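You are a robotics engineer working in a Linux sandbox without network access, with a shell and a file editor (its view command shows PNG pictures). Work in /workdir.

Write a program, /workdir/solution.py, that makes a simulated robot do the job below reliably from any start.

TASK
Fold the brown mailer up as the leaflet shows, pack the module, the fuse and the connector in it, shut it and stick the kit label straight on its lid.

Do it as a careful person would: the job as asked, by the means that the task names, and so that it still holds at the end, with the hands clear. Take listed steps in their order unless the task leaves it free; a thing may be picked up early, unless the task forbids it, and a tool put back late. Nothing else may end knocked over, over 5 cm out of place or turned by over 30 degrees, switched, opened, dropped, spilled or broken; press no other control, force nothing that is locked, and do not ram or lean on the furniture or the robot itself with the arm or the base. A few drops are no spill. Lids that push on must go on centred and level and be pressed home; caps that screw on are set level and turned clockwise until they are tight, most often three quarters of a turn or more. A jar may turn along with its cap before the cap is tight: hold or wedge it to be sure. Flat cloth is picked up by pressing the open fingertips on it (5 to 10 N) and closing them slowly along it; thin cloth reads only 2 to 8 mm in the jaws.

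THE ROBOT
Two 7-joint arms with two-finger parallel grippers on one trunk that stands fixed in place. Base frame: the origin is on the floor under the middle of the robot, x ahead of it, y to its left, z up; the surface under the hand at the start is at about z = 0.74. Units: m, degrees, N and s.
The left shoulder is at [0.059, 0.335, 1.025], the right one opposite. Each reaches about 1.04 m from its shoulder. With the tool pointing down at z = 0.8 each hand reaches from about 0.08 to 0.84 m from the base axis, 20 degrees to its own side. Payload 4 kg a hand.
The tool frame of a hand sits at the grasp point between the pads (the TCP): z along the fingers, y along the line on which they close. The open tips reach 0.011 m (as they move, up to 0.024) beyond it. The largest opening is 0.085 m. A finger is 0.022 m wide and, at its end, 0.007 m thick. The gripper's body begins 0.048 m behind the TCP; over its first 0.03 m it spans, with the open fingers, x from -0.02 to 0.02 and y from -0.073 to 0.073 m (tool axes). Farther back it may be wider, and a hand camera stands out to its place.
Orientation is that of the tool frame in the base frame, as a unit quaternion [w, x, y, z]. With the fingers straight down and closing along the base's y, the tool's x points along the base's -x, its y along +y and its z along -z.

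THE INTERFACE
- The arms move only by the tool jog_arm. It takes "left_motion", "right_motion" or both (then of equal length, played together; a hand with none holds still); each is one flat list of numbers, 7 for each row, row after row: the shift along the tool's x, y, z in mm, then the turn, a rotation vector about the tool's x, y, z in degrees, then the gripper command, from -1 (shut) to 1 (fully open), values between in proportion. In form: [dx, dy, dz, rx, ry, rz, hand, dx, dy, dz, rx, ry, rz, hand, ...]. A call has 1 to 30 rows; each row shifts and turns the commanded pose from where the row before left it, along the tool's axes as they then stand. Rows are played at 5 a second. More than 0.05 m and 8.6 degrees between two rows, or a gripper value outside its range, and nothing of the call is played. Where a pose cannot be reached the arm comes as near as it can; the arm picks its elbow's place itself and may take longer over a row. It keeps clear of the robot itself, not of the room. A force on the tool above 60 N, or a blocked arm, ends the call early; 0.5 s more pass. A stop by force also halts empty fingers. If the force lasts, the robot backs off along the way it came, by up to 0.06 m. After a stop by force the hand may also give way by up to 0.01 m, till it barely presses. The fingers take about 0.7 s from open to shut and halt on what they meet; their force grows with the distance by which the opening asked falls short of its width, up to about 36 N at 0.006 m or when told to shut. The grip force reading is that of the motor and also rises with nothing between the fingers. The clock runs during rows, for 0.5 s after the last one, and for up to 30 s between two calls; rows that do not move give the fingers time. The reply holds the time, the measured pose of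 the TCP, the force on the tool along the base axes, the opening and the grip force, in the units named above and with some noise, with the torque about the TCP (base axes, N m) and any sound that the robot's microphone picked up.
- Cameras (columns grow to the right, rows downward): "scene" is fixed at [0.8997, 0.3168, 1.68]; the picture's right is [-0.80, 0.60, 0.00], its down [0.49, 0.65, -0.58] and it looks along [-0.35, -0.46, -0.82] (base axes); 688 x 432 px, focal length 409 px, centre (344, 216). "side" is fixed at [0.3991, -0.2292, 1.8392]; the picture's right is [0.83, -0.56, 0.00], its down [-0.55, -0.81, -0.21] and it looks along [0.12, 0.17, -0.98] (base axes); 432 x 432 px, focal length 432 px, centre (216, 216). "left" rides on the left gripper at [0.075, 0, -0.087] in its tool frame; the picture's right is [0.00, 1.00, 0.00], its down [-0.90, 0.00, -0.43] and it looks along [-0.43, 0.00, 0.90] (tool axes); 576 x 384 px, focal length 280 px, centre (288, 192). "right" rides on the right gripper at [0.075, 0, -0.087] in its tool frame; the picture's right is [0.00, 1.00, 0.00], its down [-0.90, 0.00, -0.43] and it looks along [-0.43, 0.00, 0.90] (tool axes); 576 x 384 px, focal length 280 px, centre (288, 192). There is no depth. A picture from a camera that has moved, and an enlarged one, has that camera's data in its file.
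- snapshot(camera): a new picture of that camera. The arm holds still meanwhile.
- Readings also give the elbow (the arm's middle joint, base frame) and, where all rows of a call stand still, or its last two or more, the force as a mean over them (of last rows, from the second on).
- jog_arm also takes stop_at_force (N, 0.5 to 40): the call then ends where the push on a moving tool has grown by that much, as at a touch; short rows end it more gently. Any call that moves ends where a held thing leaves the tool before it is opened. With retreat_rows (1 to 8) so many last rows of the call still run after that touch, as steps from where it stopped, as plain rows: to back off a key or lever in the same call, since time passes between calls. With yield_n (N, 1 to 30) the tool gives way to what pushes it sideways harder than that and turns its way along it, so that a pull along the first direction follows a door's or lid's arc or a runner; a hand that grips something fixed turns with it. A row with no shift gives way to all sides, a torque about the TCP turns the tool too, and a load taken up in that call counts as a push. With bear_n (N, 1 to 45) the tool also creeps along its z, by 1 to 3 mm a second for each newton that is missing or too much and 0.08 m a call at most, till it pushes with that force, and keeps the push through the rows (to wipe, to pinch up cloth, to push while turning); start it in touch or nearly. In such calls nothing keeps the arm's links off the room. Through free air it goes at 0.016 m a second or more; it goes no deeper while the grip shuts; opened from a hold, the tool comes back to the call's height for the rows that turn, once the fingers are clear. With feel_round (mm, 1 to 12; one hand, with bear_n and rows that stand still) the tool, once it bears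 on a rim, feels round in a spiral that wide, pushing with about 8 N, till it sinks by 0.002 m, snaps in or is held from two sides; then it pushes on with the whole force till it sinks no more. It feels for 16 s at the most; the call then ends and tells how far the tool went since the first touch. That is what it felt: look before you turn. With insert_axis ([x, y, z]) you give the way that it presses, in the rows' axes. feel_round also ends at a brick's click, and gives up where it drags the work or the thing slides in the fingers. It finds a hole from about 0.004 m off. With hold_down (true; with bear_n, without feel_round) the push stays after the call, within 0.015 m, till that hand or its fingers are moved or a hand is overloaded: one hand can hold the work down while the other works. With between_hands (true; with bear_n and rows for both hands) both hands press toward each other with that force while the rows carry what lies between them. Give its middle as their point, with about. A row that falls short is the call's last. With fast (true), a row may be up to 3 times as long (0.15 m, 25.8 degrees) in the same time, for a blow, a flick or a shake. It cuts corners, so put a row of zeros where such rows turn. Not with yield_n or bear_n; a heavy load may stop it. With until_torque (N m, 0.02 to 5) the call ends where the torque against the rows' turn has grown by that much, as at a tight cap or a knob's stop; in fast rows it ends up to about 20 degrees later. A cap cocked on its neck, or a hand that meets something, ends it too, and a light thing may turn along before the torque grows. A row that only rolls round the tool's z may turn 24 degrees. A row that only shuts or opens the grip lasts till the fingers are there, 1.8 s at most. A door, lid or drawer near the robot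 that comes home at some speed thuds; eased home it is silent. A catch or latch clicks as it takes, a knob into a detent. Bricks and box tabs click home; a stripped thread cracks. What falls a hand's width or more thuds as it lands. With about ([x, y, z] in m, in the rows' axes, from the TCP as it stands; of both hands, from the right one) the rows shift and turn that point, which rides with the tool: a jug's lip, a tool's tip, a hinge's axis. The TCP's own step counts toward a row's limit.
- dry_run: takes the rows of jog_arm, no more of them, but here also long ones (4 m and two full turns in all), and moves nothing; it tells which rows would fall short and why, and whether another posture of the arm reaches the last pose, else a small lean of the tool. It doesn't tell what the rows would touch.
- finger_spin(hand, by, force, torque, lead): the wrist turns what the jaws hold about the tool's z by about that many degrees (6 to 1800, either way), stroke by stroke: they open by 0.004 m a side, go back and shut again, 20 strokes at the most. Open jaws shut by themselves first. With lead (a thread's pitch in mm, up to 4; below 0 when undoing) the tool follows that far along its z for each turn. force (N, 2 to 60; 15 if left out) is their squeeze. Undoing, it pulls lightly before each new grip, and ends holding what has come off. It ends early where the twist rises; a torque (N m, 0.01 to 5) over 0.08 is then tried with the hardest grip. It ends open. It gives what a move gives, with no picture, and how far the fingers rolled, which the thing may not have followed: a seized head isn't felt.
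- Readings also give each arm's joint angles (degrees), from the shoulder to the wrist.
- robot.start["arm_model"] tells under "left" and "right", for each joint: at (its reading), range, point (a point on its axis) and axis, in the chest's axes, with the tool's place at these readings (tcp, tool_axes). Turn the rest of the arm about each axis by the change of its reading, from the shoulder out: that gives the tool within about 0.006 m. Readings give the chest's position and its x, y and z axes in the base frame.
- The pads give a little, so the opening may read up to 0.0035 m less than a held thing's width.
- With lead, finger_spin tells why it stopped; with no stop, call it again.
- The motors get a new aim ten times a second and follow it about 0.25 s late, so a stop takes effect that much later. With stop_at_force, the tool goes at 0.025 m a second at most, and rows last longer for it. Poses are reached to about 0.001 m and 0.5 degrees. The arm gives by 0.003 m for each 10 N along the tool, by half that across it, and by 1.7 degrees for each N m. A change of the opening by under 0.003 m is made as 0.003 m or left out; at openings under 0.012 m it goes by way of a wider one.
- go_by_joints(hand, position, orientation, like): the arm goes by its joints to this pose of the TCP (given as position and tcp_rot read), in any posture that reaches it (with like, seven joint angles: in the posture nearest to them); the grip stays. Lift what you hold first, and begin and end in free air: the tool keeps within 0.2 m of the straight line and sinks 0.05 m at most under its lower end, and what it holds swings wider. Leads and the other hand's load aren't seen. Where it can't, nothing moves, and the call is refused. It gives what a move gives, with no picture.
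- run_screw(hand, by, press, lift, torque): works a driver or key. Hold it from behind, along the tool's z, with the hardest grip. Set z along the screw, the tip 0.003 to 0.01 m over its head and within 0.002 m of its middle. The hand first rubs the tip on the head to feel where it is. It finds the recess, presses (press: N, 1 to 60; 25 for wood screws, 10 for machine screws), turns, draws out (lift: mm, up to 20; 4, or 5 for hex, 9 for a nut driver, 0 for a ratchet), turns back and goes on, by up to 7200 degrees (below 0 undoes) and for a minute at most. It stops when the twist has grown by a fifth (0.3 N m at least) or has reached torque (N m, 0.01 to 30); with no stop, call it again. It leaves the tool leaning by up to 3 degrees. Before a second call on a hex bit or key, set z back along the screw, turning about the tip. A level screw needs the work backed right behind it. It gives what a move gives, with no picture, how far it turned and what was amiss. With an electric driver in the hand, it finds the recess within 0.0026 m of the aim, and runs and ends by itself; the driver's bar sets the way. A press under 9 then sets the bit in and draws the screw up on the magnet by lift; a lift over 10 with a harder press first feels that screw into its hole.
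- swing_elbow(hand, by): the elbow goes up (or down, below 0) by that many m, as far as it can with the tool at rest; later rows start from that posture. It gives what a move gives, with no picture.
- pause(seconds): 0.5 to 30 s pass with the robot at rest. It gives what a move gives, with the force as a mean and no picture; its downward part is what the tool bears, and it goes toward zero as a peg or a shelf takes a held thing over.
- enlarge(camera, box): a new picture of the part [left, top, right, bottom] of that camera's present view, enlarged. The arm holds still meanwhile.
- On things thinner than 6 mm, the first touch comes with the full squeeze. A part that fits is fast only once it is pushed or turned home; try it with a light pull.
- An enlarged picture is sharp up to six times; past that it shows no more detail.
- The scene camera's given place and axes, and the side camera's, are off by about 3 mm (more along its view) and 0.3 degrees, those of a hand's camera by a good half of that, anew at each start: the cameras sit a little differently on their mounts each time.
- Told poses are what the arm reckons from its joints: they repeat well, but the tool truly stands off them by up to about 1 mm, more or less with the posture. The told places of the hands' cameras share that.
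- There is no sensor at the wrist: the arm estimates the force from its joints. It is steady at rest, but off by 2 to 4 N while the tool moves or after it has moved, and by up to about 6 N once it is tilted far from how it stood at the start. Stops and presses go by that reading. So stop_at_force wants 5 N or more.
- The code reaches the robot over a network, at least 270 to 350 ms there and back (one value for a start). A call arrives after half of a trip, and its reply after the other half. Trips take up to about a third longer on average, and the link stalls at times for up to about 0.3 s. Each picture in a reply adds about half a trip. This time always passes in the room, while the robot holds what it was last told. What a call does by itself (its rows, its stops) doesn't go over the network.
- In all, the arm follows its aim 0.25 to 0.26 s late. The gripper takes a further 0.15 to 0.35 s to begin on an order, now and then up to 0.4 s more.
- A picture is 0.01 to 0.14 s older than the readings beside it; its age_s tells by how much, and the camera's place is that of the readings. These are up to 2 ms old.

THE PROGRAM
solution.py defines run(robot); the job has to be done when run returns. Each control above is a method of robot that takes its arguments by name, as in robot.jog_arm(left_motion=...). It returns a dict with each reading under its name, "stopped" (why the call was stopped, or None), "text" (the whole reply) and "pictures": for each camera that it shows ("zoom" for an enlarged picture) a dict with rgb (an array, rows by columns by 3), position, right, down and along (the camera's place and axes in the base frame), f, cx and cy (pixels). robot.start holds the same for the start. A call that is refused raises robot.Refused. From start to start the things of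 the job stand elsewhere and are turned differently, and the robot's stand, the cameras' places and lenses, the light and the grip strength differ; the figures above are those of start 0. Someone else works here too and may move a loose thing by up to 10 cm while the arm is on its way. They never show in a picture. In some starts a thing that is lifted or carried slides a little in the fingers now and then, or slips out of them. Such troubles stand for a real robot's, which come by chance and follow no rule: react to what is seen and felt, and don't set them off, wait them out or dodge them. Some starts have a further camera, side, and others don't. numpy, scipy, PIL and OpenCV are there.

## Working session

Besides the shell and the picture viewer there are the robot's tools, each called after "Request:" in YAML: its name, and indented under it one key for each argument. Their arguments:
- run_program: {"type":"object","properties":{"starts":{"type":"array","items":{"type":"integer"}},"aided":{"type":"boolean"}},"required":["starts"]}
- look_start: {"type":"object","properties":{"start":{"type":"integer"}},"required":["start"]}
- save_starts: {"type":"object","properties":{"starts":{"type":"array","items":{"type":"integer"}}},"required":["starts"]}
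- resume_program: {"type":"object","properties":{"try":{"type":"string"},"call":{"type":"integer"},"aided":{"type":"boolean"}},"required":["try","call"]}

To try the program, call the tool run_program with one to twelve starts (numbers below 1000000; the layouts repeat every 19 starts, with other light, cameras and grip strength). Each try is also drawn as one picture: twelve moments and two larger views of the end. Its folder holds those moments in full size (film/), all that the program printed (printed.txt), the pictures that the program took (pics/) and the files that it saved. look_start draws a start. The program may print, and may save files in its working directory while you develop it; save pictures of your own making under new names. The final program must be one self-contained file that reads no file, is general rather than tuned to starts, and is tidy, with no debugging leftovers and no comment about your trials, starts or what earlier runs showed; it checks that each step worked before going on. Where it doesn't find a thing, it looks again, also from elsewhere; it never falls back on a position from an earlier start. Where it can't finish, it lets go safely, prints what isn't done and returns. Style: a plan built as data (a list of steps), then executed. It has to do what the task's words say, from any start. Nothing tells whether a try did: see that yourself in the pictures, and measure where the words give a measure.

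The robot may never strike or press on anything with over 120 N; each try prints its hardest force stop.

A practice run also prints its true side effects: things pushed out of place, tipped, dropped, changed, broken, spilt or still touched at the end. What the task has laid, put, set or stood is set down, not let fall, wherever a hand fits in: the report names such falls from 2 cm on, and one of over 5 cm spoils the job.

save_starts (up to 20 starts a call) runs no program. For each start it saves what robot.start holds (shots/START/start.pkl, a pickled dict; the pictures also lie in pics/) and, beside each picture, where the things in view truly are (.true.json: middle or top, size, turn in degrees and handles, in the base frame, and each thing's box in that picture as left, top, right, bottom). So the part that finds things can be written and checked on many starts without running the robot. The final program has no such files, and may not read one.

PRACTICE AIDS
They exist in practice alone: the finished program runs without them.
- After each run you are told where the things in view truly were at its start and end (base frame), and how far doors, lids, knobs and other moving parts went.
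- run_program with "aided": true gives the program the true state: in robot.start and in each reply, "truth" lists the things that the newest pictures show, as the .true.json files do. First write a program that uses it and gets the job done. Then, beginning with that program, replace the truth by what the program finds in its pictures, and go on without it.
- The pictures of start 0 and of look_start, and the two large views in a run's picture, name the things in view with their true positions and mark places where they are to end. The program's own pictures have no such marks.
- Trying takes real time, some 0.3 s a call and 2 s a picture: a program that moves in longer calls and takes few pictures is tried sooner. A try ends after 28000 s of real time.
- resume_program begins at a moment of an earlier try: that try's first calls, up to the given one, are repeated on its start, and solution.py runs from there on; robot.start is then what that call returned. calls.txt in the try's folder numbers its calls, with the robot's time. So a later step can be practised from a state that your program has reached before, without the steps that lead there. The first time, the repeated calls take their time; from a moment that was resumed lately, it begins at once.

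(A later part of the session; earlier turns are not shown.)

```bash
cd /workdir; cat src/10_base.py src/15_blank.py src/20_arms.py
```

```text
"""Fold the mailer, pack the three parts, shut the lid and stick the kit label on it.

Lengths are in mm, angles in degrees. The mailer's frame has its origin under the middle
of its floor, x along its length, y from the front wall to the back wall, and z up.
"""
import re
from collections import namedtuple
from contextlib import suppress
from functools import partial
from itertools import product

import cv2
import numpy as np
from scipy import ndimage
from scipy.optimize import minimize
from scipy.spatial import KDTree
from scipy.spatial.transform import Rotation

X, Y, Z = np.eye(3)
HANDS = ("left", "right")
OTHER = {"left": "right", "right": "left"}
OUTWARD = {"left": 1, "right": -1}  # the sign of the base's y on each hand's side
OPEN = 85.0                         # the largest opening
HIGH = 290.0                        # travel height of the grasp point over the table


class Trouble(Exception):
    """A step went wrong, and may be tried again."""


# ---------------------------------------------------------------- geometry

def sin(angle):
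    return np.sin(np.radians(angle))


def cos(angle):
    return np.cos(np.radians(angle))


def wrap(angle, period=360):
    return (angle + period / 2) % period - period / 2


def norm(v):
    return np.linalg.norm(v, axis=-1)


def unit(v):
    return v / norm(v)[..., None]


def heading(v):
    return np.degrees(np.arctan2(v[..., 1], v[..., 0]))


def rotation(vector):
    return cv2.Rodrigues(np.radians(vector))[0]


def steps(start, end, size):
    """Values from after start up to end, at most size apart."""
    count = max(1, int(np.ceil(np.abs(np.subtract(end, start)).max() / size)))
    return np.linspace(start, end, count + 1)[1:]


def through(keys, size):
    """Values from the first key through all others, at most size apart."""
    keys = np.array(keys, float)
    return [keys[0]] + [k for a, b in zip(keys, keys[1:]) for k in steps(a, b, size)]


def lean(towards, angle, camera):
    """Tool axes with the wrist leaning from upright one way, and the camera on a given side."""
    z = -towards * sin(angle) - Z * cos(angle)
    x = unit(camera - z * (camera @ z))
    return np.c_[x, np.cross(z, x), z]


def upright(axes):
    """The nearest tool axes that point straight down."""
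    axis = np.cross(axes[:, 2], -Z)
    angle = np.degrees(np.arctan2(norm(axis), -axes[2, 2]))
    return rotation(axis / (norm(axis) + 1e-9) * angle) @ axes


def tip_reach(gap):
    """How far the fingertips stand beyond the grasp point at this opening."""
    return np.sqrt(57.15 ** 2 - (gap / 2 - 4.9) ** 2) - 32.84


class Pose(namedtuple("Pose", "at axes gap rows", defaults=[1])):
    """A place and turn of the grasp point, an opening, and the fewest rows to get there."""

    def shift(self, by):
        return self._replace(at=self.at + by)

    def back(self, distance):
        return self.shift(-distance * self.axes[:, 2])

    def grip(self, gap):
        return self._replace(gap=gap)

    def slow(self, rows):
        return self._replace(rows=rows)


class Frame:
    """A level frame in which the fingertips' places are given; side -1 mirrors its x."""

    def __init__(self, origin, yaw, side=1):
        self.origin, self.yaw, self.side = np.array(origin, float), float(yaw), side
        self.axes = rotation(Z * self.yaw) * [side, 1, 1]

    def to_base(self, points):
        return self.origin + np.asarray(points, float) @ self.axes.T

    def from_base(self, points):
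        return (np.asarray(points, float) - self.origin) @ self.axes

    def shifted(self, by):
        return Frame(self.to_base(by), self.yaw, self.side)

    def tip(self, point, axes, gap=0.0, finger=None):
        """The pose with the point between the tips, or at the pad edge on the finger's side."""
        across = 0 if finger is None else np.sign(axes[:, 1] @ finger)
        offset = axes @ [0, across * gap / 2, tip_reach(gap)]
        return Pose(self.to_base(point - offset), self.axes @ axes * [1, self.side, 1], gap)

    def touch(self, point, push, axes):
        """The pose in which the shut fingertips touch a face at the point, pushing one way."""
        x, y, z = push @ axes
        depth = 7 * abs(x) + 6.3 * abs(y) + 4 * np.hypot(x, z)
        return self.tip(point - push * depth + 4 * axes[:, 2], axes)


# ---------------------------------------------------------------- the mailer's shape

CARD = 3.0  # its thickness
Panel = namedtuple("Panel", "parent outward hinge outline")
EAR = np.array([(87.4, 59.3), (135, 59.3), (139, 62.5), (139, 96), (114, 110), (87.4, 111.5)])
PANELS = {  # the half of the flat blank with x over 0, in convex pieces
    "floor": Panel(None, X, 0, [(0, -56.5), (90.8, -56.5), (90.8, 56.5), (0, 56.5)]),
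    "front": Panel("floor", -Y, 56.5, [(0, -56.5), (87.4, -56.5), (87.4, -113.6), (12, -113.6),
                                       (0, -101)]),
    "back": Panel("floor", Y, 56.5, [(0, 56.5), (87.4, 56.5), (87.4, 114.5), (0, 114.5)]),
    "lid": Panel("back", Y, 114.5, [(0, 114.5), (79.7, 114.5), (79.7, 224.2), (0, 224.2)]),
    "flap": Panel("lid", Y, 224.2, [(0, 224.2), (74.7, 224.2), (74.7, 252), (72.5, 262),
                                    (68, 268), (62, 272.5), (52, 274.3), (0, 274.3)]),
    "front ear": Panel("front", X, 87.4, EAR * [1, -1]),
    "back ear": Panel("back", X, 87.4, EAR),
    "wing": Panel("lid", X, 79.7, [(79.7, 116.5), (87, 118), (97, 123.5), (106, 132), (116, 144),
                                   (127.5, 163), (127.5, 200), (79.7, 216)]),
    "outer": Panel("floor", X, 90.8, [(90.8, -57.2), (148.9, -57.2), (148.9, 57.2), (90.8, 57.2)]),
    "strip": Panel("outer", X, 148.9, [(148.9, -53.7), (155.7, -53.4), (155.7, 53.4),
                                       (148.9, 53.7)]),
    "inner": Panel("strip", X, 155.7, [(155.7, -53.4), (210.5, -50.5), (212, -30), (212, 30),
                                       (210.5, 50.5), (155.7, 53.4)]),
}
SPINE = ("front", "back", "lid", "flap")  # the panels that both halves share


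def crease(name, side):
    return name if name in SPINE else (name, side)


def folded(name, angles):
    """The turn and the shift that take a panel from the flat blank to its folded place."""
    parent, outward, hinge, _ = PANELS[name]
    if parent is None:
        return np.eye(3), np.zeros(3)
    turn, shift = folded(parent, angles)
    own = rotation(np.array([outward[1], -outward[0], 0]) * angles.get(name, 0))
    pivot = outward * hinge + Z * CARD / 2
    return turn @ own, turn @ (pivot - own @ pivot) + shift


def on_panel(name, angles, out, across=0.0):
    """A point in a panel's middle plane, the way out from its crease, and its inner normal."""
    _, outward, hinge, _ = PANELS[name]
    turn, shift = folded(name, angles)
    flat = outward * (hinge + out) + across * (X + Y - abs(outward)) + Z * CARD / 2
    return turn @ flat + shift, turn @ outward, turn @ Z


def slab(outline, thickness):
    return np.array([(x, y, z) for x, y in outline for z in (0, thickness)])


def pieces(creases):
    """The corners of each piece of card in the mailer's frame, for given crease angles."""
    found = []
    for side in (1, -1):
        angles = {name: creases.get(crease(name, side), 0) for name in PANELS}
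        for name, panel in PANELS.items():
            turn, shift = folded(name, angles)
            found.append((slab(panel.outline, CARD) @ turn.T + shift) * [side, 1, 1])
    return found



# ---------------------------------------------------------------- the arms

class Arms:
    """Moves both hands, and keeps track of the poses that they were told."""

    def __init__(self, robot):
        self.robot = robot
        self.readings = robot.start
        self.table = 740.0
        self.clicks = 0
        self.aim = {hand: self.measured(hand) for hand in HANDS}
        chest = np.array(robot.start["chest axes"]), np.array(robot.start["chest position"])
        self.shoulder = {}
        for hand in HANDS:
            model = robot.start["arm_model"][hand]
            joints = 1000 * (np.array(model["point"][1::2] + [model["tcp"]]) @ chest[0] + chest[1])
            self.shoulder[hand] = joints[0]
            self.links = norm(np.diff(joints, axis=0))

    def call(self, control, **arguments):
        try:
            self.readings = getattr(self.robot, control)(**arguments)
        except self.robot.Refused as refusal:
            raise Trouble(str(refusal)) from refusal
        self.clicks += str(self.readings.get("heard")).count("click")

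    def read(self, hand, name):
        return np.array(self.readings[f"{hand}_{name}"], float)

    def gap(self, hand):
        return 1000 * float(self.read(hand, "finger_gap"))

    def measured(self, hand):
        axes = Rotation.from_quat(np.roll(self.read(hand, "tcp_rot"), -1)).as_matrix()
        return Pose(1000 * self.read(hand, "position"), axes, min(self.gap(hand), OPEN))

    def lag(self, hand):
        """How far the hand stands from its aim: the arm gives in proportion to its load."""
        return self.measured(hand).at - self.aim[hand].at

    def trim(self, hand):
        """In free air, count the hand's sag out of the moves to come."""
        self.aim[hand] = self.measured(hand).grip(self.aim[hand].gap)

    def wait(self, seconds):
        self.call("pause", seconds=seconds)

    def split(self, hand, path, stride):
        rows, last = [], self.aim[hand]
        for pose in path:
            turn = Rotation.from_matrix(last.axes.T @ pose.axes).as_rotvec(degrees=True)
            count = int(np.ceil(max(pose.rows, norm(pose.at - last.at) / stride, norm(turn) / 8.2)))
            rows += [Pose(last.at + (pose.at - last.at) * k, last.axes @ rotation(turn * k),
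                          pose.gap) for k in np.arange(1, count + 1) / count]
            last = pose
        return rows

    def encode(self, hand, rows):
        numbers = []
        for last, pose in zip([self.aim[hand]] + rows, rows):
            turn = Rotation.from_matrix(last.axes.T @ pose.axes).as_rotvec(degrees=True)
            grip = np.clip(2 * pose.gap / OPEN - 1, -1, 1)
            numbers += [*((pose.at - last.at) @ last.axes), *turn, grip]
        return [float(n) for n in numbers]

    def move(self, paths, stride=30):
        """Play a list of poses for one hand or both. A hand with none keeps its push."""
        shortfalls = 0
        while any(paths.values()):
            rows = {hand: self.split(hand, path, stride) for hand, path in paths.items() if path}
            count = min(30, max(map(len, rows.values())))
            batch = {hand: (r + r[-1:] * count)[:count] for hand, r in rows.items()}
            self.call("jog_arm", **{f"{hand}_motion": self.encode(hand, r)
                                    for hand, r in batch.items()})
            stop = self.readings["stopped"]
            short = {hand: text for hand in rows for key, text in self.readings.items()
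                     if key.startswith(hand) and "out of reach" in key}
            ended = re.findall(r"row (\d+)", " ".join([stop or "", *short.values()]))
            played = min(map(int, ended), default=count)
            self.aim.update({hand: r[played - 1] for hand, r in batch.items()})
            paths = {hand: r[played:] for hand, r in rows.items()}
            for hand in HANDS if stop else short:
                if stop:
                    paths[hand] = [self.aim[hand]] + paths.get(hand, [])
                self.trim(hand)
            if stop and "left the tool" not in stop:  # the steps check their own holds
                raise Trouble(stop)
            for hand in short:
                shortfalls += 1
                if shortfalls > 5:
                    raise Trouble(f"the {hand} hand can't reach its pose")
                self.lift_elbow(hand, 5, 30)

    def swing(self, hand, wrist):
        """The ways up and outward in which the elbow can stand off the line to this wrist."""
        along = unit(wrist - self.shoulder[hand])
        top = unit(Z - along * along[..., 2:])
        return along, top, np.cross(top, along) * OUTWARD[hand]

    def lift_elbow(self, hand, inward, outward):
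        """Bring up an elbow that has wandered, so that it stays clear of trunk and other arm."""
        _, top, side = self.swing(hand, self.aim[hand].back(self.links[2]).at)
        elbow = 1000 * self.read(hand, "elbow") - self.shoulder[hand]
        if not -inward < heading(np.array([elbow @ top, elbow @ side])) < outward:
            self.call("swing_elbow", hand=hand, by=0.3)

    def unwind(self, hand):
        """Change posture if the shoulder's joints have wound up towards their ends."""
        if abs(self.read(hand, "joint angles")[[0, 2]]).max() > 80:
            self.call("go_by_joints", hand=hand, like=[0, 5, 0, 105, 0, 70, 0],
                      position=self.read(hand, "position").tolist(),
                      orientation=self.read(hand, "tcp_rot").tolist())
            self.trim(hand)

    def go(self, hand, *path):
        self.move({hand: list(path)})

    def settle(self, hand, pose, rounds=2, limit=14):
        """Aim past the arm's give, until the hand truly stands at the pose."""
        for _ in range(rounds):
            extra = -self.lag(hand)
            self.go(hand, pose.shift(extra * min(1, limit / (norm(extra) + 1e-6))).slow(3))

    def press(self, hand, force):
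        """Bring the downward push of a hand that already bears on something to this force."""
        bearing, give = self.read(hand, "force")[2], self.lag(hand)[2]
        if bearing < 5:
            raise Trouble(f"the {hand} hand found nothing to bear on")
        deeper = np.clip(give * (force / bearing - 1), -10, 16)
        self.go(hand, self.aim[hand].shift(-Z * deeper).slow(4))

    def above(self, hand, pose, height=HIGH):
        """Upright over a pose's wrist, drawn in towards the shoulder as the reach demands."""
        at, axes = np.r_[pose.back(150).at[:2], self.table + height], upright(pose.axes)
        way = np.linspace(at, np.r_[self.shoulder[hand][:2], at[2]], 80)[:30]
        return Pose(way[np.argmax(self.slack(hand, way, axes) > 5)], axes, pose.gap)

    def roll(self, hand, pose):
        """About how far the last joint stands from the middle of its range at this pose."""
        return wrap(heading(upright(pose.axes)[:, 0]) - heading(pose.at - self.shoulder[hand]))

    def route(self, hand, goal):
        """Straight up to the goal's height, then across, turning the way that the wrist can."""
        aim = self.aim[hand]
        start = self.above(hand, aim, max(goal.at[2], aim.at[2]) - self.table)
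        wrist = aim.back(self.links[2]).at
        forearm = heading(wrist - 1000 * self.read(hand, "elbow"))
        yaw = heading(start.axes[:, 0])
        turn = (self.roll(hand, goal) + heading(goal.at - self.shoulder[hand])
                - wrap(yaw - forearm) - forearm)
        count = int(max(abs(turn) / 8, norm(goal.at - start.at) / 45)) + 1
        tilt = Rotation.from_matrix(upright(goal.axes).T @ goal.axes).as_rotvec(degrees=True)
        return [start] + [Pose(start.at + (goal.at - start.at) * k,
                               rotation(Z * turn * k) @ start.axes @ rotation(tilt * k), goal.gap)
                          for k in np.arange(1, count + 1) / count]

    def travel(self, goals):
        self.move({hand: self.route(hand, goal) for hand, goal in goals.items()}, 45)
        for hand in goals:
            self.lift_elbow(hand, 15, 40)

    def approach(self, hand, *path):
        """Travel to over the first pose, then follow the poses through free air."""
        self.travel({hand: self.above(hand, path[0])})
        self.go(hand, *path, path[-1])
        self.lift_elbow(hand, 15, 180)
        self.trim(hand)

    def withdraw(self, hand, distance, gap=None):
        """Ease off what the hand bears on, open it if asked, and back out along its fingers."""
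        eased = self.measured(hand).shift(Z).grip(self.aim[hand].gap)
        loose = eased.grip(eased.gap if gap is None else gap)
        self.go(hand, eased.slow(3), loose.slow(5), loose.back(distance))

    def viewpoint(self, hand, target, camera=X, distance=HIGH):
        """A pose that points at the target, as upright as the arm's reach allows."""
        home = unit((self.shoulder[hand] - target) * [1, 1, 0])
        poses = [Pose(target, lean(home, angle, camera), OPEN).back(distance / cos(angle))
                 for angle in sorted(range(-25, 41, 5), key=abs)]
        return max(poses, key=lambda pose: min(12, self.slack(hand, pose.at, pose.axes)))

    def resting(self, hand, aside=380):
        at = np.array([380, aside * OUTWARD[hand], self.table + HIGH])
        return Pose(at, lean(X, 0, X), self.aim[hand].gap)

    def slack(self, hand, at, axes):
        """Degrees that the elbow and the wrist have to spare, for any number of places."""
        upper, fore, tool = self.links
        wrist = at - tool * axes[:, 2]
        span, (along, top, outward) = norm(wrist - self.shoulder[hand]), self.swing(hand, wrist)
        bend = np.degrees(np.arccos(np.clip((span ** 2 - upper ** 2 - fore ** 2)
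                                            / (2 * upper * fore), -1, 1)))
        ahead = np.clip((span ** 2 + fore ** 2 - upper ** 2) / (2 * span * fore), -1, 1)[..., None]
        forearms = [along * ahead - (top * cos(a) + outward * sin(a)) * np.sqrt(1 - ahead ** 2)
                    for a in range(-30, 61, 15)]
        kink = np.degrees(np.arccos(np.clip((forearms @ axes[:, 2]).max(0), -1, 1)))
        short = np.maximum(0, span - upper - fore) / 4
        return np.minimum.reduce([145 - bend, bend - 12 - short, 117 - kink])
```

```bash
cd /workdir; cat src/30_sight.py src/40_room.py
```

```text
# ---------------------------------------------------------------- sight

PARTS = {"module": (76, 42, 18), "fuse": (78, 22, 20), "connector": (68, 28, 22)}
LABEL = np.array([90, 70])
GRIP = np.array([22, -24, 0])  # where the fingertips take it
FEEDER = 75  # the height at which the label lies on it
CELL = 5     # the grain of maps of the table
CORNER = np.array([50, -1000])


def level_grid(height):
    x, y = np.meshgrid(np.arange(200) * CELL, np.arange(400) * CELL, indexing="ij")
    return np.dstack([x + CORNER[0], y + CORNER[1], np.full(x.shape, height)])


def disc(size):
    return cv2.getStructuringElement(cv2.MORPH_ELLIPSE, (size, size))


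def opened(mask, size):
    return cv2.morphologyEx(mask.astype(np.uint8), cv2.MORPH_OPEN, disc(size))


class View:
    """A picture of a hand's camera, sorted into blue table, brown card and other things."""

    def __init__(self, hand, picture):
        self.hand = hand
        self.at = 1000 * np.array(picture["position"])
        self.axes = np.c_[picture["right"], picture["down"], picture["along"]]
        self.f, self.centre = picture["f"], np.array([picture["cx"], picture["cy"]]) - 0.5
        rgb = cv2.GaussianBlur(np.float32(picture["rgb"]), (0, 0), 0.8) + 4
        red, blue = np.log(rgb[..., 0] / rgb[..., 1]), np.log(rgb[..., 2] / rgb[..., 1])
        lit = rgb[..., 1] > 40
        if lit.mean() < 0.1:
            raise Trouble("the table isn't in view")
        # Whatever the camera's colour cast, the table is the bluest of the big things.
        top = lit & (abs(blue - red - np.percentile((blue - red)[lit], 94)) < 0.1)
        red, blue = red - np.median(red[top]), blue - np.median(blue[top])
        self.warmth, self.light = red - blue, rgb[..., 1] / np.median(rgb[..., 1][top])
        self.table = (self.light > 0.3) & (abs(red) < 0.13) & (abs(blue) < 0.11)
        self.card = (self.light > 0.3) & (self.warmth > 0.58) & (self.warmth < 1.15)
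        self.other = opened(~self.table & ~self.card, 5)
        self.known = np.float32(cv2.dilate(self.other, disc(5)) == 0)
        self.brown = np.clip((self.warmth - 0.2) / 0.42, 0, 1) * self.known

    def mounted(self, state):
        """The camera's place and axes, corrected for how it truly sits on the hand."""
        offset = np.array([state[self.hand, axis] for axis in range(6)], float)
        return self.at + self.axes @ offset[:3], self.axes @ rotation(offset[3:] / 6)

    def project(self, points, state):
        at, axes = self.mounted(state)
        seen = (points - at) @ axes
        return self.centre + self.f * seen[..., :2] / np.maximum(seen[..., 2:], 20)

    def ground(self, pixels, height, state):
        """Where the rays through these pixels meet a level plane."""
        at, axes = self.mounted(state)
        rays = np.c_[(pixels - self.centre) / self.f, np.ones(len(pixels))] @ axes.T
        return at + rays * (height - at[2]) / np.minimum(rays[:, 2:], -0.05)

    def sample(self, image, points, state, outside=0):
        pixels = np.float32(self.project(points, state))
        return cv2.remap(np.float32(image), pixels, None, cv2.INTER_LINEAR, borderValue=outside)

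    def mismatch(self, solids, state, shrink):
        """Per pixel of the shrunk picture, the solids' outline less the card that is seen."""
        size = np.array(self.known.shape[::-1]) // shrink
        canvas = np.zeros(2 * size[::-1], np.uint8)
        for solid in solids:
            corners = (self.project(solid, state) + 0.5) * 2 / shrink - 0.5
            cv2.fillConvexPoly(canvas, cv2.convexHull(np.int32(16 * corners)), 255, shift=4)
        drawn, known, brown = (cv2.resize(image, size, interpolation=cv2.INTER_AREA)
                               for image in (canvas, self.known, self.brown))
        return drawn * known / 255 - brown, drawn


class Sight:
    """Keeps the mailer's place and crease angles, and the cameras' offsets, true to pictures."""

    PLACE = {"x": 50, "y": 50, "yaw": 30}
    MOUNTS = {(hand, axis): spread for hand in HANDS
              for axis, spread in enumerate([2, 2, 3, 1.2, 1.2, 1.2])}

    def __init__(self, arms):
        self.arms = arms
        self.state = {"x": 0, "y": 0, "yaw": 0}
        self.state.update({key: 0 for key in self.MOUNTS})
        self.loose = []  # the creases that keep drifting, and are fitted at each look
        self.parts = {}
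        self.edge = 0    # the x of the table's near edge

    def frame(self, side=1, state=None):
        state = state or self.state
        return Frame([state["x"], state["y"], self.arms.table], state["yaw"], side)

    def angles(self, side=1):
        return {name: self.state.get(crease(name, side), 0) for name in PANELS}

    def snap(self, hand):
        return View(hand, self.arms.robot.snapshot(camera=hand)["pictures"][hand])

    def compare(self, state, views, shrink):
        frame = self.frame(state=state)
        solids = [frame.to_base(piece) for piece in pieces(state)]
        return [view.mismatch(solids, state, shrink) for view in views]

    def residuals(self, state, views, shrink):
        return np.concatenate([cv2.GaussianBlur(wrong, (0, 0), 1.2).ravel()
                               for wrong, _ in self.compare(state, views, shrink)])

    def cost(self, state, views):
        return float(np.sum(self.residuals(state, views, 4) ** 2))

    def refine(self, state, views, spread, shrinks):
        """Gauss-Newton from coarse to fine; spread tells how far each value may be off."""
        keys, prior = list(spread), np.array([state.get(key, 0) for key in spread], float)
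        values, weight = prior.copy(), 4 / np.array(list(spread.values()))

        def at(values):
            return {**state, **dict(zip(keys, values))}

        for shrink in shrinks:
            nudges = np.diag([shrink * (0.4 if key == "yaw" else 1) for key in keys])
            errors = self.residuals(at(values), views, shrink)
            slopes = np.array([(self.residuals(at(values + nudge), views, shrink)
                                - self.residuals(at(values - nudge), views, shrink))
                               / (2 * nudge.sum()) for nudge in nudges])
            pull = (weight / shrink) ** 2
            values -= np.linalg.solve(slopes @ slopes.T + np.diag(pull),
                                      slopes @ errors + pull * (values - prior))
        return at(values)

    def search(self, state, views):
        """Try the mailer at every turn on the biggest patch of card."""
        patches = []
        for view in views:
            count, labels, stats, _ = cv2.connectedComponentsWithStats(opened(view.card, 7))
            rim = cv2.dilate(np.uint8(view.table), disc(9)) > 0
            if count > 1:
                best = 1 + np.argmax(np.bincount(labels[rim], minlength=count)[1:])
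                pixels = np.argwhere(labels == best)[::20, ::-1]
                patches.append(view.ground(pixels, self.arms.table + 10, state))
        if not patches:
            raise Trouble("the mailer isn't in view")
        middle, own = np.median(np.vstack(patches), axis=0), np.vstack(pieces(state)).mean(0)
        tries = []
        for yaw in range(0, 360, 30):
            x, y, _ = middle - rotation(Z * yaw) @ own
            start = {**state, "x": x, "y": y, "yaw": yaw}
            tries.append(self.refine(start, views, self.PLACE, [16] * 4 + [8] * 4))
        return min(tries, key=lambda tried: self.cost(tried, views))

    def misfit(self, state, views):
        """The share of the mailer's outline in the pictures that is off by over some pixels."""
        wrong = outline = 0
        for difference, drawn in self.compare(state, views, 2):
            near = cv2.dilate(drawn, disc(15)) > 0
            wrong += opened((abs(difference) > 0.6) & near, 3).sum()
            outline += (drawn > 0).sum()
        return wrong / outline if outline > 500 else 1

    def update(self, views, expected=None):
        """Fit the mailer to new pictures, with the creases that are to be checked at any angle."""
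        expected = expected or {}
        spread = {**self.PLACE, **dict.fromkeys(self.loose, 4), **dict.fromkeys(expected, 20)}

        def fit(start):
            return self.refine(start, views, spread, [8, 8, 4, 4, 4, 2, 2, 1, 1])

        def scan(start):
            for key in list(expected) * 2:
                start = min(({**start, key: angle} for angle in range(-70, 121, 10)),
                            key=lambda state: self.cost(state, views))
            return start

        def better(old, start, share=1):
            new = fit(start)
            near = norm(self.frame(state=new).origin - self.frame().origin) < 150
            clearly = self.cost(new, views) < share * self.cost(old, views) - 6
            return new if near and clearly else old

        hoped = {**self.state, **expected}
        best = fit(hoped)
        if expected and self.misfit(best, views) > 0.004:
            best = better(better(best, scan(self.state)), scan(hoped))
        if self.misfit(best, views) > 0.02:
            best = better(best, self.search(best, views), 0.7)
        for _ in range(2 if expected else 0):
            best = better(best, scan(best))
        if self.misfit(best, views) > 0.06:
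            raise Trouble("the mailer doesn't look as it should")
        self.state = best
        self.parts.update(self.find_parts(views))

    def ground(self, view):
        """The pixels that show the table or the mailer."""
        (_, mailer), = self.compare(self.state, [view], 1)
        return view.table | (view.card & (mailer > 0))

    def islands(self, view, mask, ground):
        """The patches of a mask that lie whole in the picture, with ground all round them."""
        _, labels, stats, _ = cv2.connectedComponentsWithStats(opened(mask, 4))
        for index in np.flatnonzero((stats[:, 4] > 120) & (stats[:, 4] < 20000)):
            patch = np.uint8(ndimage.binary_fill_holes(labels == index))
            ring = cv2.dilate(patch, disc(15)) > cv2.dilate(patch, disc(9))
            if ground[ring].mean() > 0.6 and patch.sum() == patch[2:-2, 2:-2].sum():
                points = view.ground(np.argwhere(patch)[:, ::-1], self.arms.table + 12, self.state)
                outline = cv2.convexHull(np.float32(points[:, :2]))
                middle, size, turn = cv2.minAreaRect(outline)
                frame = Frame([*middle, self.arms.table], turn + 90 * (size[1] > size[0]))
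                if patch.sum() > 0.8 * cv2.contourArea(cv2.convexHull(cv2.findNonZero(patch))):
                    yield frame, max(size), min(size), view.light[patch > 0]

    def find_parts(self, views):
        """The parts in these pictures by name, each as a frame with its x along the part."""
        found = []
        for view in views:
            ground, seen = self.ground(view), []
            for frame, length, width, _ in self.islands(view, view.warmth > 1.15, ground):
                if 45 < length < 85 and 18 < width < 45:
                    seen.append(("connector", frame))
            grey = ~view.table & ((view.warmth < 0.6) | (view.light < 0.3) | (view.light > 1.5))
            for frame, length, width, light in self.islands(view, grey, ground):
                dark = np.mean(light < 0.6 * np.percentile(light, 90)) if light.max() > 0.9 else 1
                if 62 < length < 98 and 35 < width < 62 and dark > 0.35:
                    seen.append(("module", frame))
                elif 55 < length < 95 and 16 < width < 38 and dark < 0.3:
                    seen.append(("fuse", frame))
            found += [(norm(frame.origin - view.at), name, frame) for name, frame in seen]
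        return {name: frame for _, name, frame in sorted(found, key=lambda one: -one[0])}

    def find_edge(self, views):
        points = level_grid(self.arms.table)
        blue = sum(view.sample(opened(view.table, 5), points, self.state) for view in views) > 0.5
        self.edge = np.median([points[row.argmax(), 0, 0] for row in blue.T if row.sum() > 40])

    def spot_label(self, views):
        """Roughly where the white label lies on its dark feeder, which is towards its y."""
        points, layers = level_grid(self.arms.table + FEEDER), []
        for view in views:
            pixels = np.argwhere(view.light >= 0)[:, ::-1]
            ahead = view.ground(pixels, self.arms.table, self.state)[:, 0].reshape(view.light.shape)
            light = np.where((view.light < 0.3) | (ahead < self.edge), np.nan, view.light)
            layers.append(view.sample(light.clip(0.6, 1.4), points, self.state, np.nan))
        mosaic = np.float32(np.ma.median(np.ma.masked_invalid(layers), axis=0).filled(1))
        patch = np.dstack(np.meshgrid(*[np.arange(-125, 126, CELL)] * 2, indexing="ij"))
        best = 0.55, None
        for yaw in range(0, 360, 6):
            x, y = np.moveaxis(patch @ rotation(Z * yaw)[:2, :2], -1, 0)
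            label = (abs(x) < LABEL[0] / 2) & (abs(y) < LABEL[1] / 2)
            feeder = (abs(x) < 58) & (abs(y - 53) < 53)
            template = np.float32(np.where(label, 1, -0.7 * feeder))
            score = cv2.matchTemplate(mosaic, template, cv2.TM_CCOEFF_NORMED)
            if score.max() > best[0]:
                i, j = np.add(np.unravel_index(score.argmax(), score.shape), len(patch) // 2)
                best = score.max(), Frame(points[i, j], yaw)
        return best[1]

    def fit_label(self, view, guess, held=False):
        """Lay the label's rim on the edges of its white; tell its x, y and yaw off the guess."""
        corners = np.array([(1, 1), (-1, 1), (-1, -1), (1, -1), (1, 1)]) * LABEL / 2
        rim = np.array([np.c_[np.linspace(a, b, 44)[2:-2], np.zeros(40)]
                        for a, b in zip(corners, corners[1:])]) - GRIP
        outward = np.array([Y, -X, -Y, X])[:, None]
        blank = cv2.morphologyEx(view.light, cv2.MORPH_CLOSE, disc(9)).clip(0.8, 1.8)

        def edges(change, band):
            x, y, yaw, roll, pitch = np.r_[change, 0, 0][:5]
            turn = rotation(np.array([roll, pitch, 0])) @ rotation(Z * yaw)
            inner, outer = (view.sample(blank, guess.to_base(points), self.state, 1)
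                            for points in [GRIP + [x, y, 0] + (rim + k * outward) @ turn.T
                                           for k in (-band, band)])
            return -np.mean(inner - outer)

        def fit(change):
            for band in (6, 3, 1.5, 1):
                simplex = change + band * np.r_[[np.zeros(len(change))], np.eye(len(change))]
                change = minimize(edges, change, (band,), "Nelder-Mead",
                                  options={"initial_simplex": simplex, "xatol": 0.05}).x
            return change

        tilts = [-10, -30] if held else []  # a held label droops
        best = min((fit(np.array([x, y, yaw, *tilts], float)) for x in (-6, 6) for y in (-6, 6)
                    for yaw in (-8, 8)), key=lambda change: edges(change, 1))
        if edges(best, 2) > -0.3:
            raise Trouble("the label isn't where it should be")
        return best[:3]

# ---------------------------------------------------------------- room on the table

LEVEL = 20   # the step between the heights at which the room is mapped
STAND = 165  # the robot's stand is as high as the table, up to this x


def hull(pose):
    """Points on the outside of a hand at this pose."""
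    tip, half = tip_reach(pose.gap), pose.gap / 2
    slices = [(-11, 11, half + 8, tip), (-13, 13, half + 31, tip - 49),
              (-20, 20, 50 + half / 2, -48), (-20, 20, 61 + half / 3, -70), (-53, 100, 22, -88),
              (-46, 78, 47, -145), (-50, 50, 50, -230), (-55, 55, 55, -310)]
    points = [(x, y, z) for low, high, wide, z in slices
              for x in (low, high) for y in (-wide, wide)]
    return pose.at + np.array(points) @ pose.axes.T


def skin(creases):
    """Points all over the mailer's edges, in its own frame."""
    edges = [np.linspace(piece[::2], np.roll(piece[::2], 1, 0), 3) for piece in pieces(creases)]
    points = np.vstack([edge.reshape(-1, 3) for edge in edges])
    return points[np.unique(np.round(points / 15), axis=0, return_index=True)[1]]


def taken_up(creases, stances):
    """Points all over the mailer and the hands in these stances, in the mailer's frame."""
    return np.vstack([skin(creases)] + [hull(pose) for _, pose in stances])


class Room:
    """A map of what stands on the table, apart from the mailer and the parts."""

    def __init__(self, arms, sight, views, label):
        self.arms, self.sight = arms, sight
        self.points = points = level_grid(arms.table)
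        free = sum(view.sample(sight.ground(view), points, sight.state) for view in views) > 0.5
        free |= points[..., 0] < sight.edge + 15
        for part in sight.parts.values():
            free |= (abs(part.from_base(points)[..., :2]) < [60, 45]).all(-1)
        x, y, _ = np.moveaxis(label.from_base(points), -1, 0)
        feeder = (abs(x) < 62) & (y > -37) & (y < 110)
        free |= ndimage.binary_dilation(feeder, iterations=6)
        # A thing is taken to be the taller, the farther in from the bare table it lies.
        height = np.minimum(2.8 * CELL * ndimage.distance_transform_edt(opened(~free, 3)), 280)
        height[feeder] = FEEDER + 4
        height[points[..., 0] < STAND] = 1
        self.distance = np.array([CELL * (ndimage.distance_transform_edt(height <= z)
                                          - ndimage.distance_transform_edt(height > z))
                                  for z in range(0, 280, LEVEL)] + [np.full(height.shape, 999)])

    def clearance(self, points):
        """The level distance from each point to the nearest thing that is as high."""
        cells = np.round((points[..., :2] - CORNER) / CELL).astype(int)
        level = ((points[..., 2] - self.arms.table) // LEVEL).astype(int)
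        index = np.ravel_multi_index((level, cells[..., 0], cells[..., 1]), self.distance.shape,
                                     mode="clip")
        return self.distance.take(index)

    def crowds(self, points, place, reach=58):
        """Whether any low one of the points comes within reach of a part at this place."""
        near = norm(points[..., :2] - place[..., :2]) < reach
        return (near & (points[..., 2] < self.arms.table + 32)).any(-1)

    def hindrance(self, centres, yaw, shape, stances):
        """How bad each place is for the mailer at this turn, with hands in these stances."""
        turn = rotation(Z * yaw)
        points = centres[..., None, :] + shape @ turn.T
        cost = (np.maximum(0, 28 - self.clearance(points).min(-1)) / 4) ** 2
        floor = centres[..., 0] - 91 * abs(cos(yaw)) - 57 * abs(sin(yaw))
        cost += (np.maximum(0, self.sight.edge + 45 - floor) / 10) ** 2
        lying = (shape @ turn.T)[shape[:, 2] < 10, 0].min()
        cost += np.maximum(0, self.sight.edge - centres[..., 0] - lying) / 40
        for hand, pose in stances:
            slack = self.arms.slack(hand, centres + turn @ pose.at, turn @ pose.axes)
            cost += (np.maximum(0, 14 - slack) / 4) ** 2
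        low = points[..., shape[:, 2] < 32, :]
        cost += 0.5 * sum(self.crowds(low, part.origin) for part in self.sight.parts.values())
        return cost + (centres[..., 1] / 120) ** 2

    def plan_slide(self, start, turn, creases, grips, stances):
        """The cheapest way to slide the mailer through a turn to a place fit for the stances.

        Gives its cost, the mailer's frames on the way, and all the points that it takes up.
        """
        centres = start.origin + np.concatenate(np.mgrid[-240:241:10, -300:301:10, 0:1], -1)
        moving, working = taken_up(creases, grips), taken_up(creases, stances)
        yaws = through([start.yaw, start.yaw + turn], 3)
        costs = [0.1 * self.hindrance(centres, yaw, moving, grips) for yaw in yaws]
        stages = [0] * 12 + list(range(len(yaws))) + [len(yaws) - 1] * 20
        moves = [(i, j) for i in (0, -1, 1) for j in (0, -1, 1)]
        total, choices = np.where(norm(centres - start.origin) < 1, 0, np.inf), []
        for stage in stages:
            options = np.array([ndimage.shift(np.minimum(total, 1e9), move, order=0, cval=1e9)
                                + 0.04 * np.hypot(*move) for move in moves])
            choices.append(options.argmin(0))
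            total = options.min(0) + costs[stage] * (1 if 0 < stage < len(yaws) - 1 else 0.2)
        total += self.hindrance(centres, yaws[-1], working, stances + grips)
        cell, way = np.unravel_index(total.argmin(), total.shape), []
        for stage, choice in zip(stages[::-1], choices[::-1]):
            way.insert(0, [*centres[cell], yaws[stage]])
            cell = tuple(np.subtract(cell, moves[choice[cell]]))
        way = np.array([[*start.origin, start.yaw]] + way)
        way = way[np.r_[True, norm(np.diff(way, axis=0)) > 0]]
        way = ndimage.uniform_filter1d(np.pad(way, ((1, 1), (0, 0)), "edge"), 3, 0, mode="nearest")
        frames = [Frame(place[:3], place[3]) for place in way]
        taken = [frame.to_base(moving) for frame in frames] + [frames[-1].to_base(working)]
        return total.min(), frames, np.vstack(taken)

    def parking(self, name, taken, hand):
        """The nearest bare place for a part that is out of the way and within reach."""
        places, parts = self.points[::2, ::2].reshape(-1, 3), self.sight.parts
        low = taken[taken[:, 2] < self.arms.table + 32]
        away, _ = KDTree(low[:, :2]).query(places[:, :2])
        for other in set(parts) - {name}:
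            away = np.minimum(away, norm(places - parts[other].origin) - 25)
        space = np.minimum.reduce([away - 75, self.clearance(places + Z) - 55,
                                   self.clearance(places + Z * 120) - 120,
                                   places[:, 0] - self.sight.edge - 55])
        slack = np.minimum(*(self.arms.slack(hand, places + Z * z, lean(X, 0, X))
                             for z in (30, HIGH)))
        cost = (norm(places - parts[name].origin) + 30 * np.maximum(0, -space)
                + 50 * np.maximum(0, 10 - slack))
        if space[cost.argmin()] < -15:
            raise Trouble(f"there is no room to put the {name} aside")
        return places[cost.argmin()]
```

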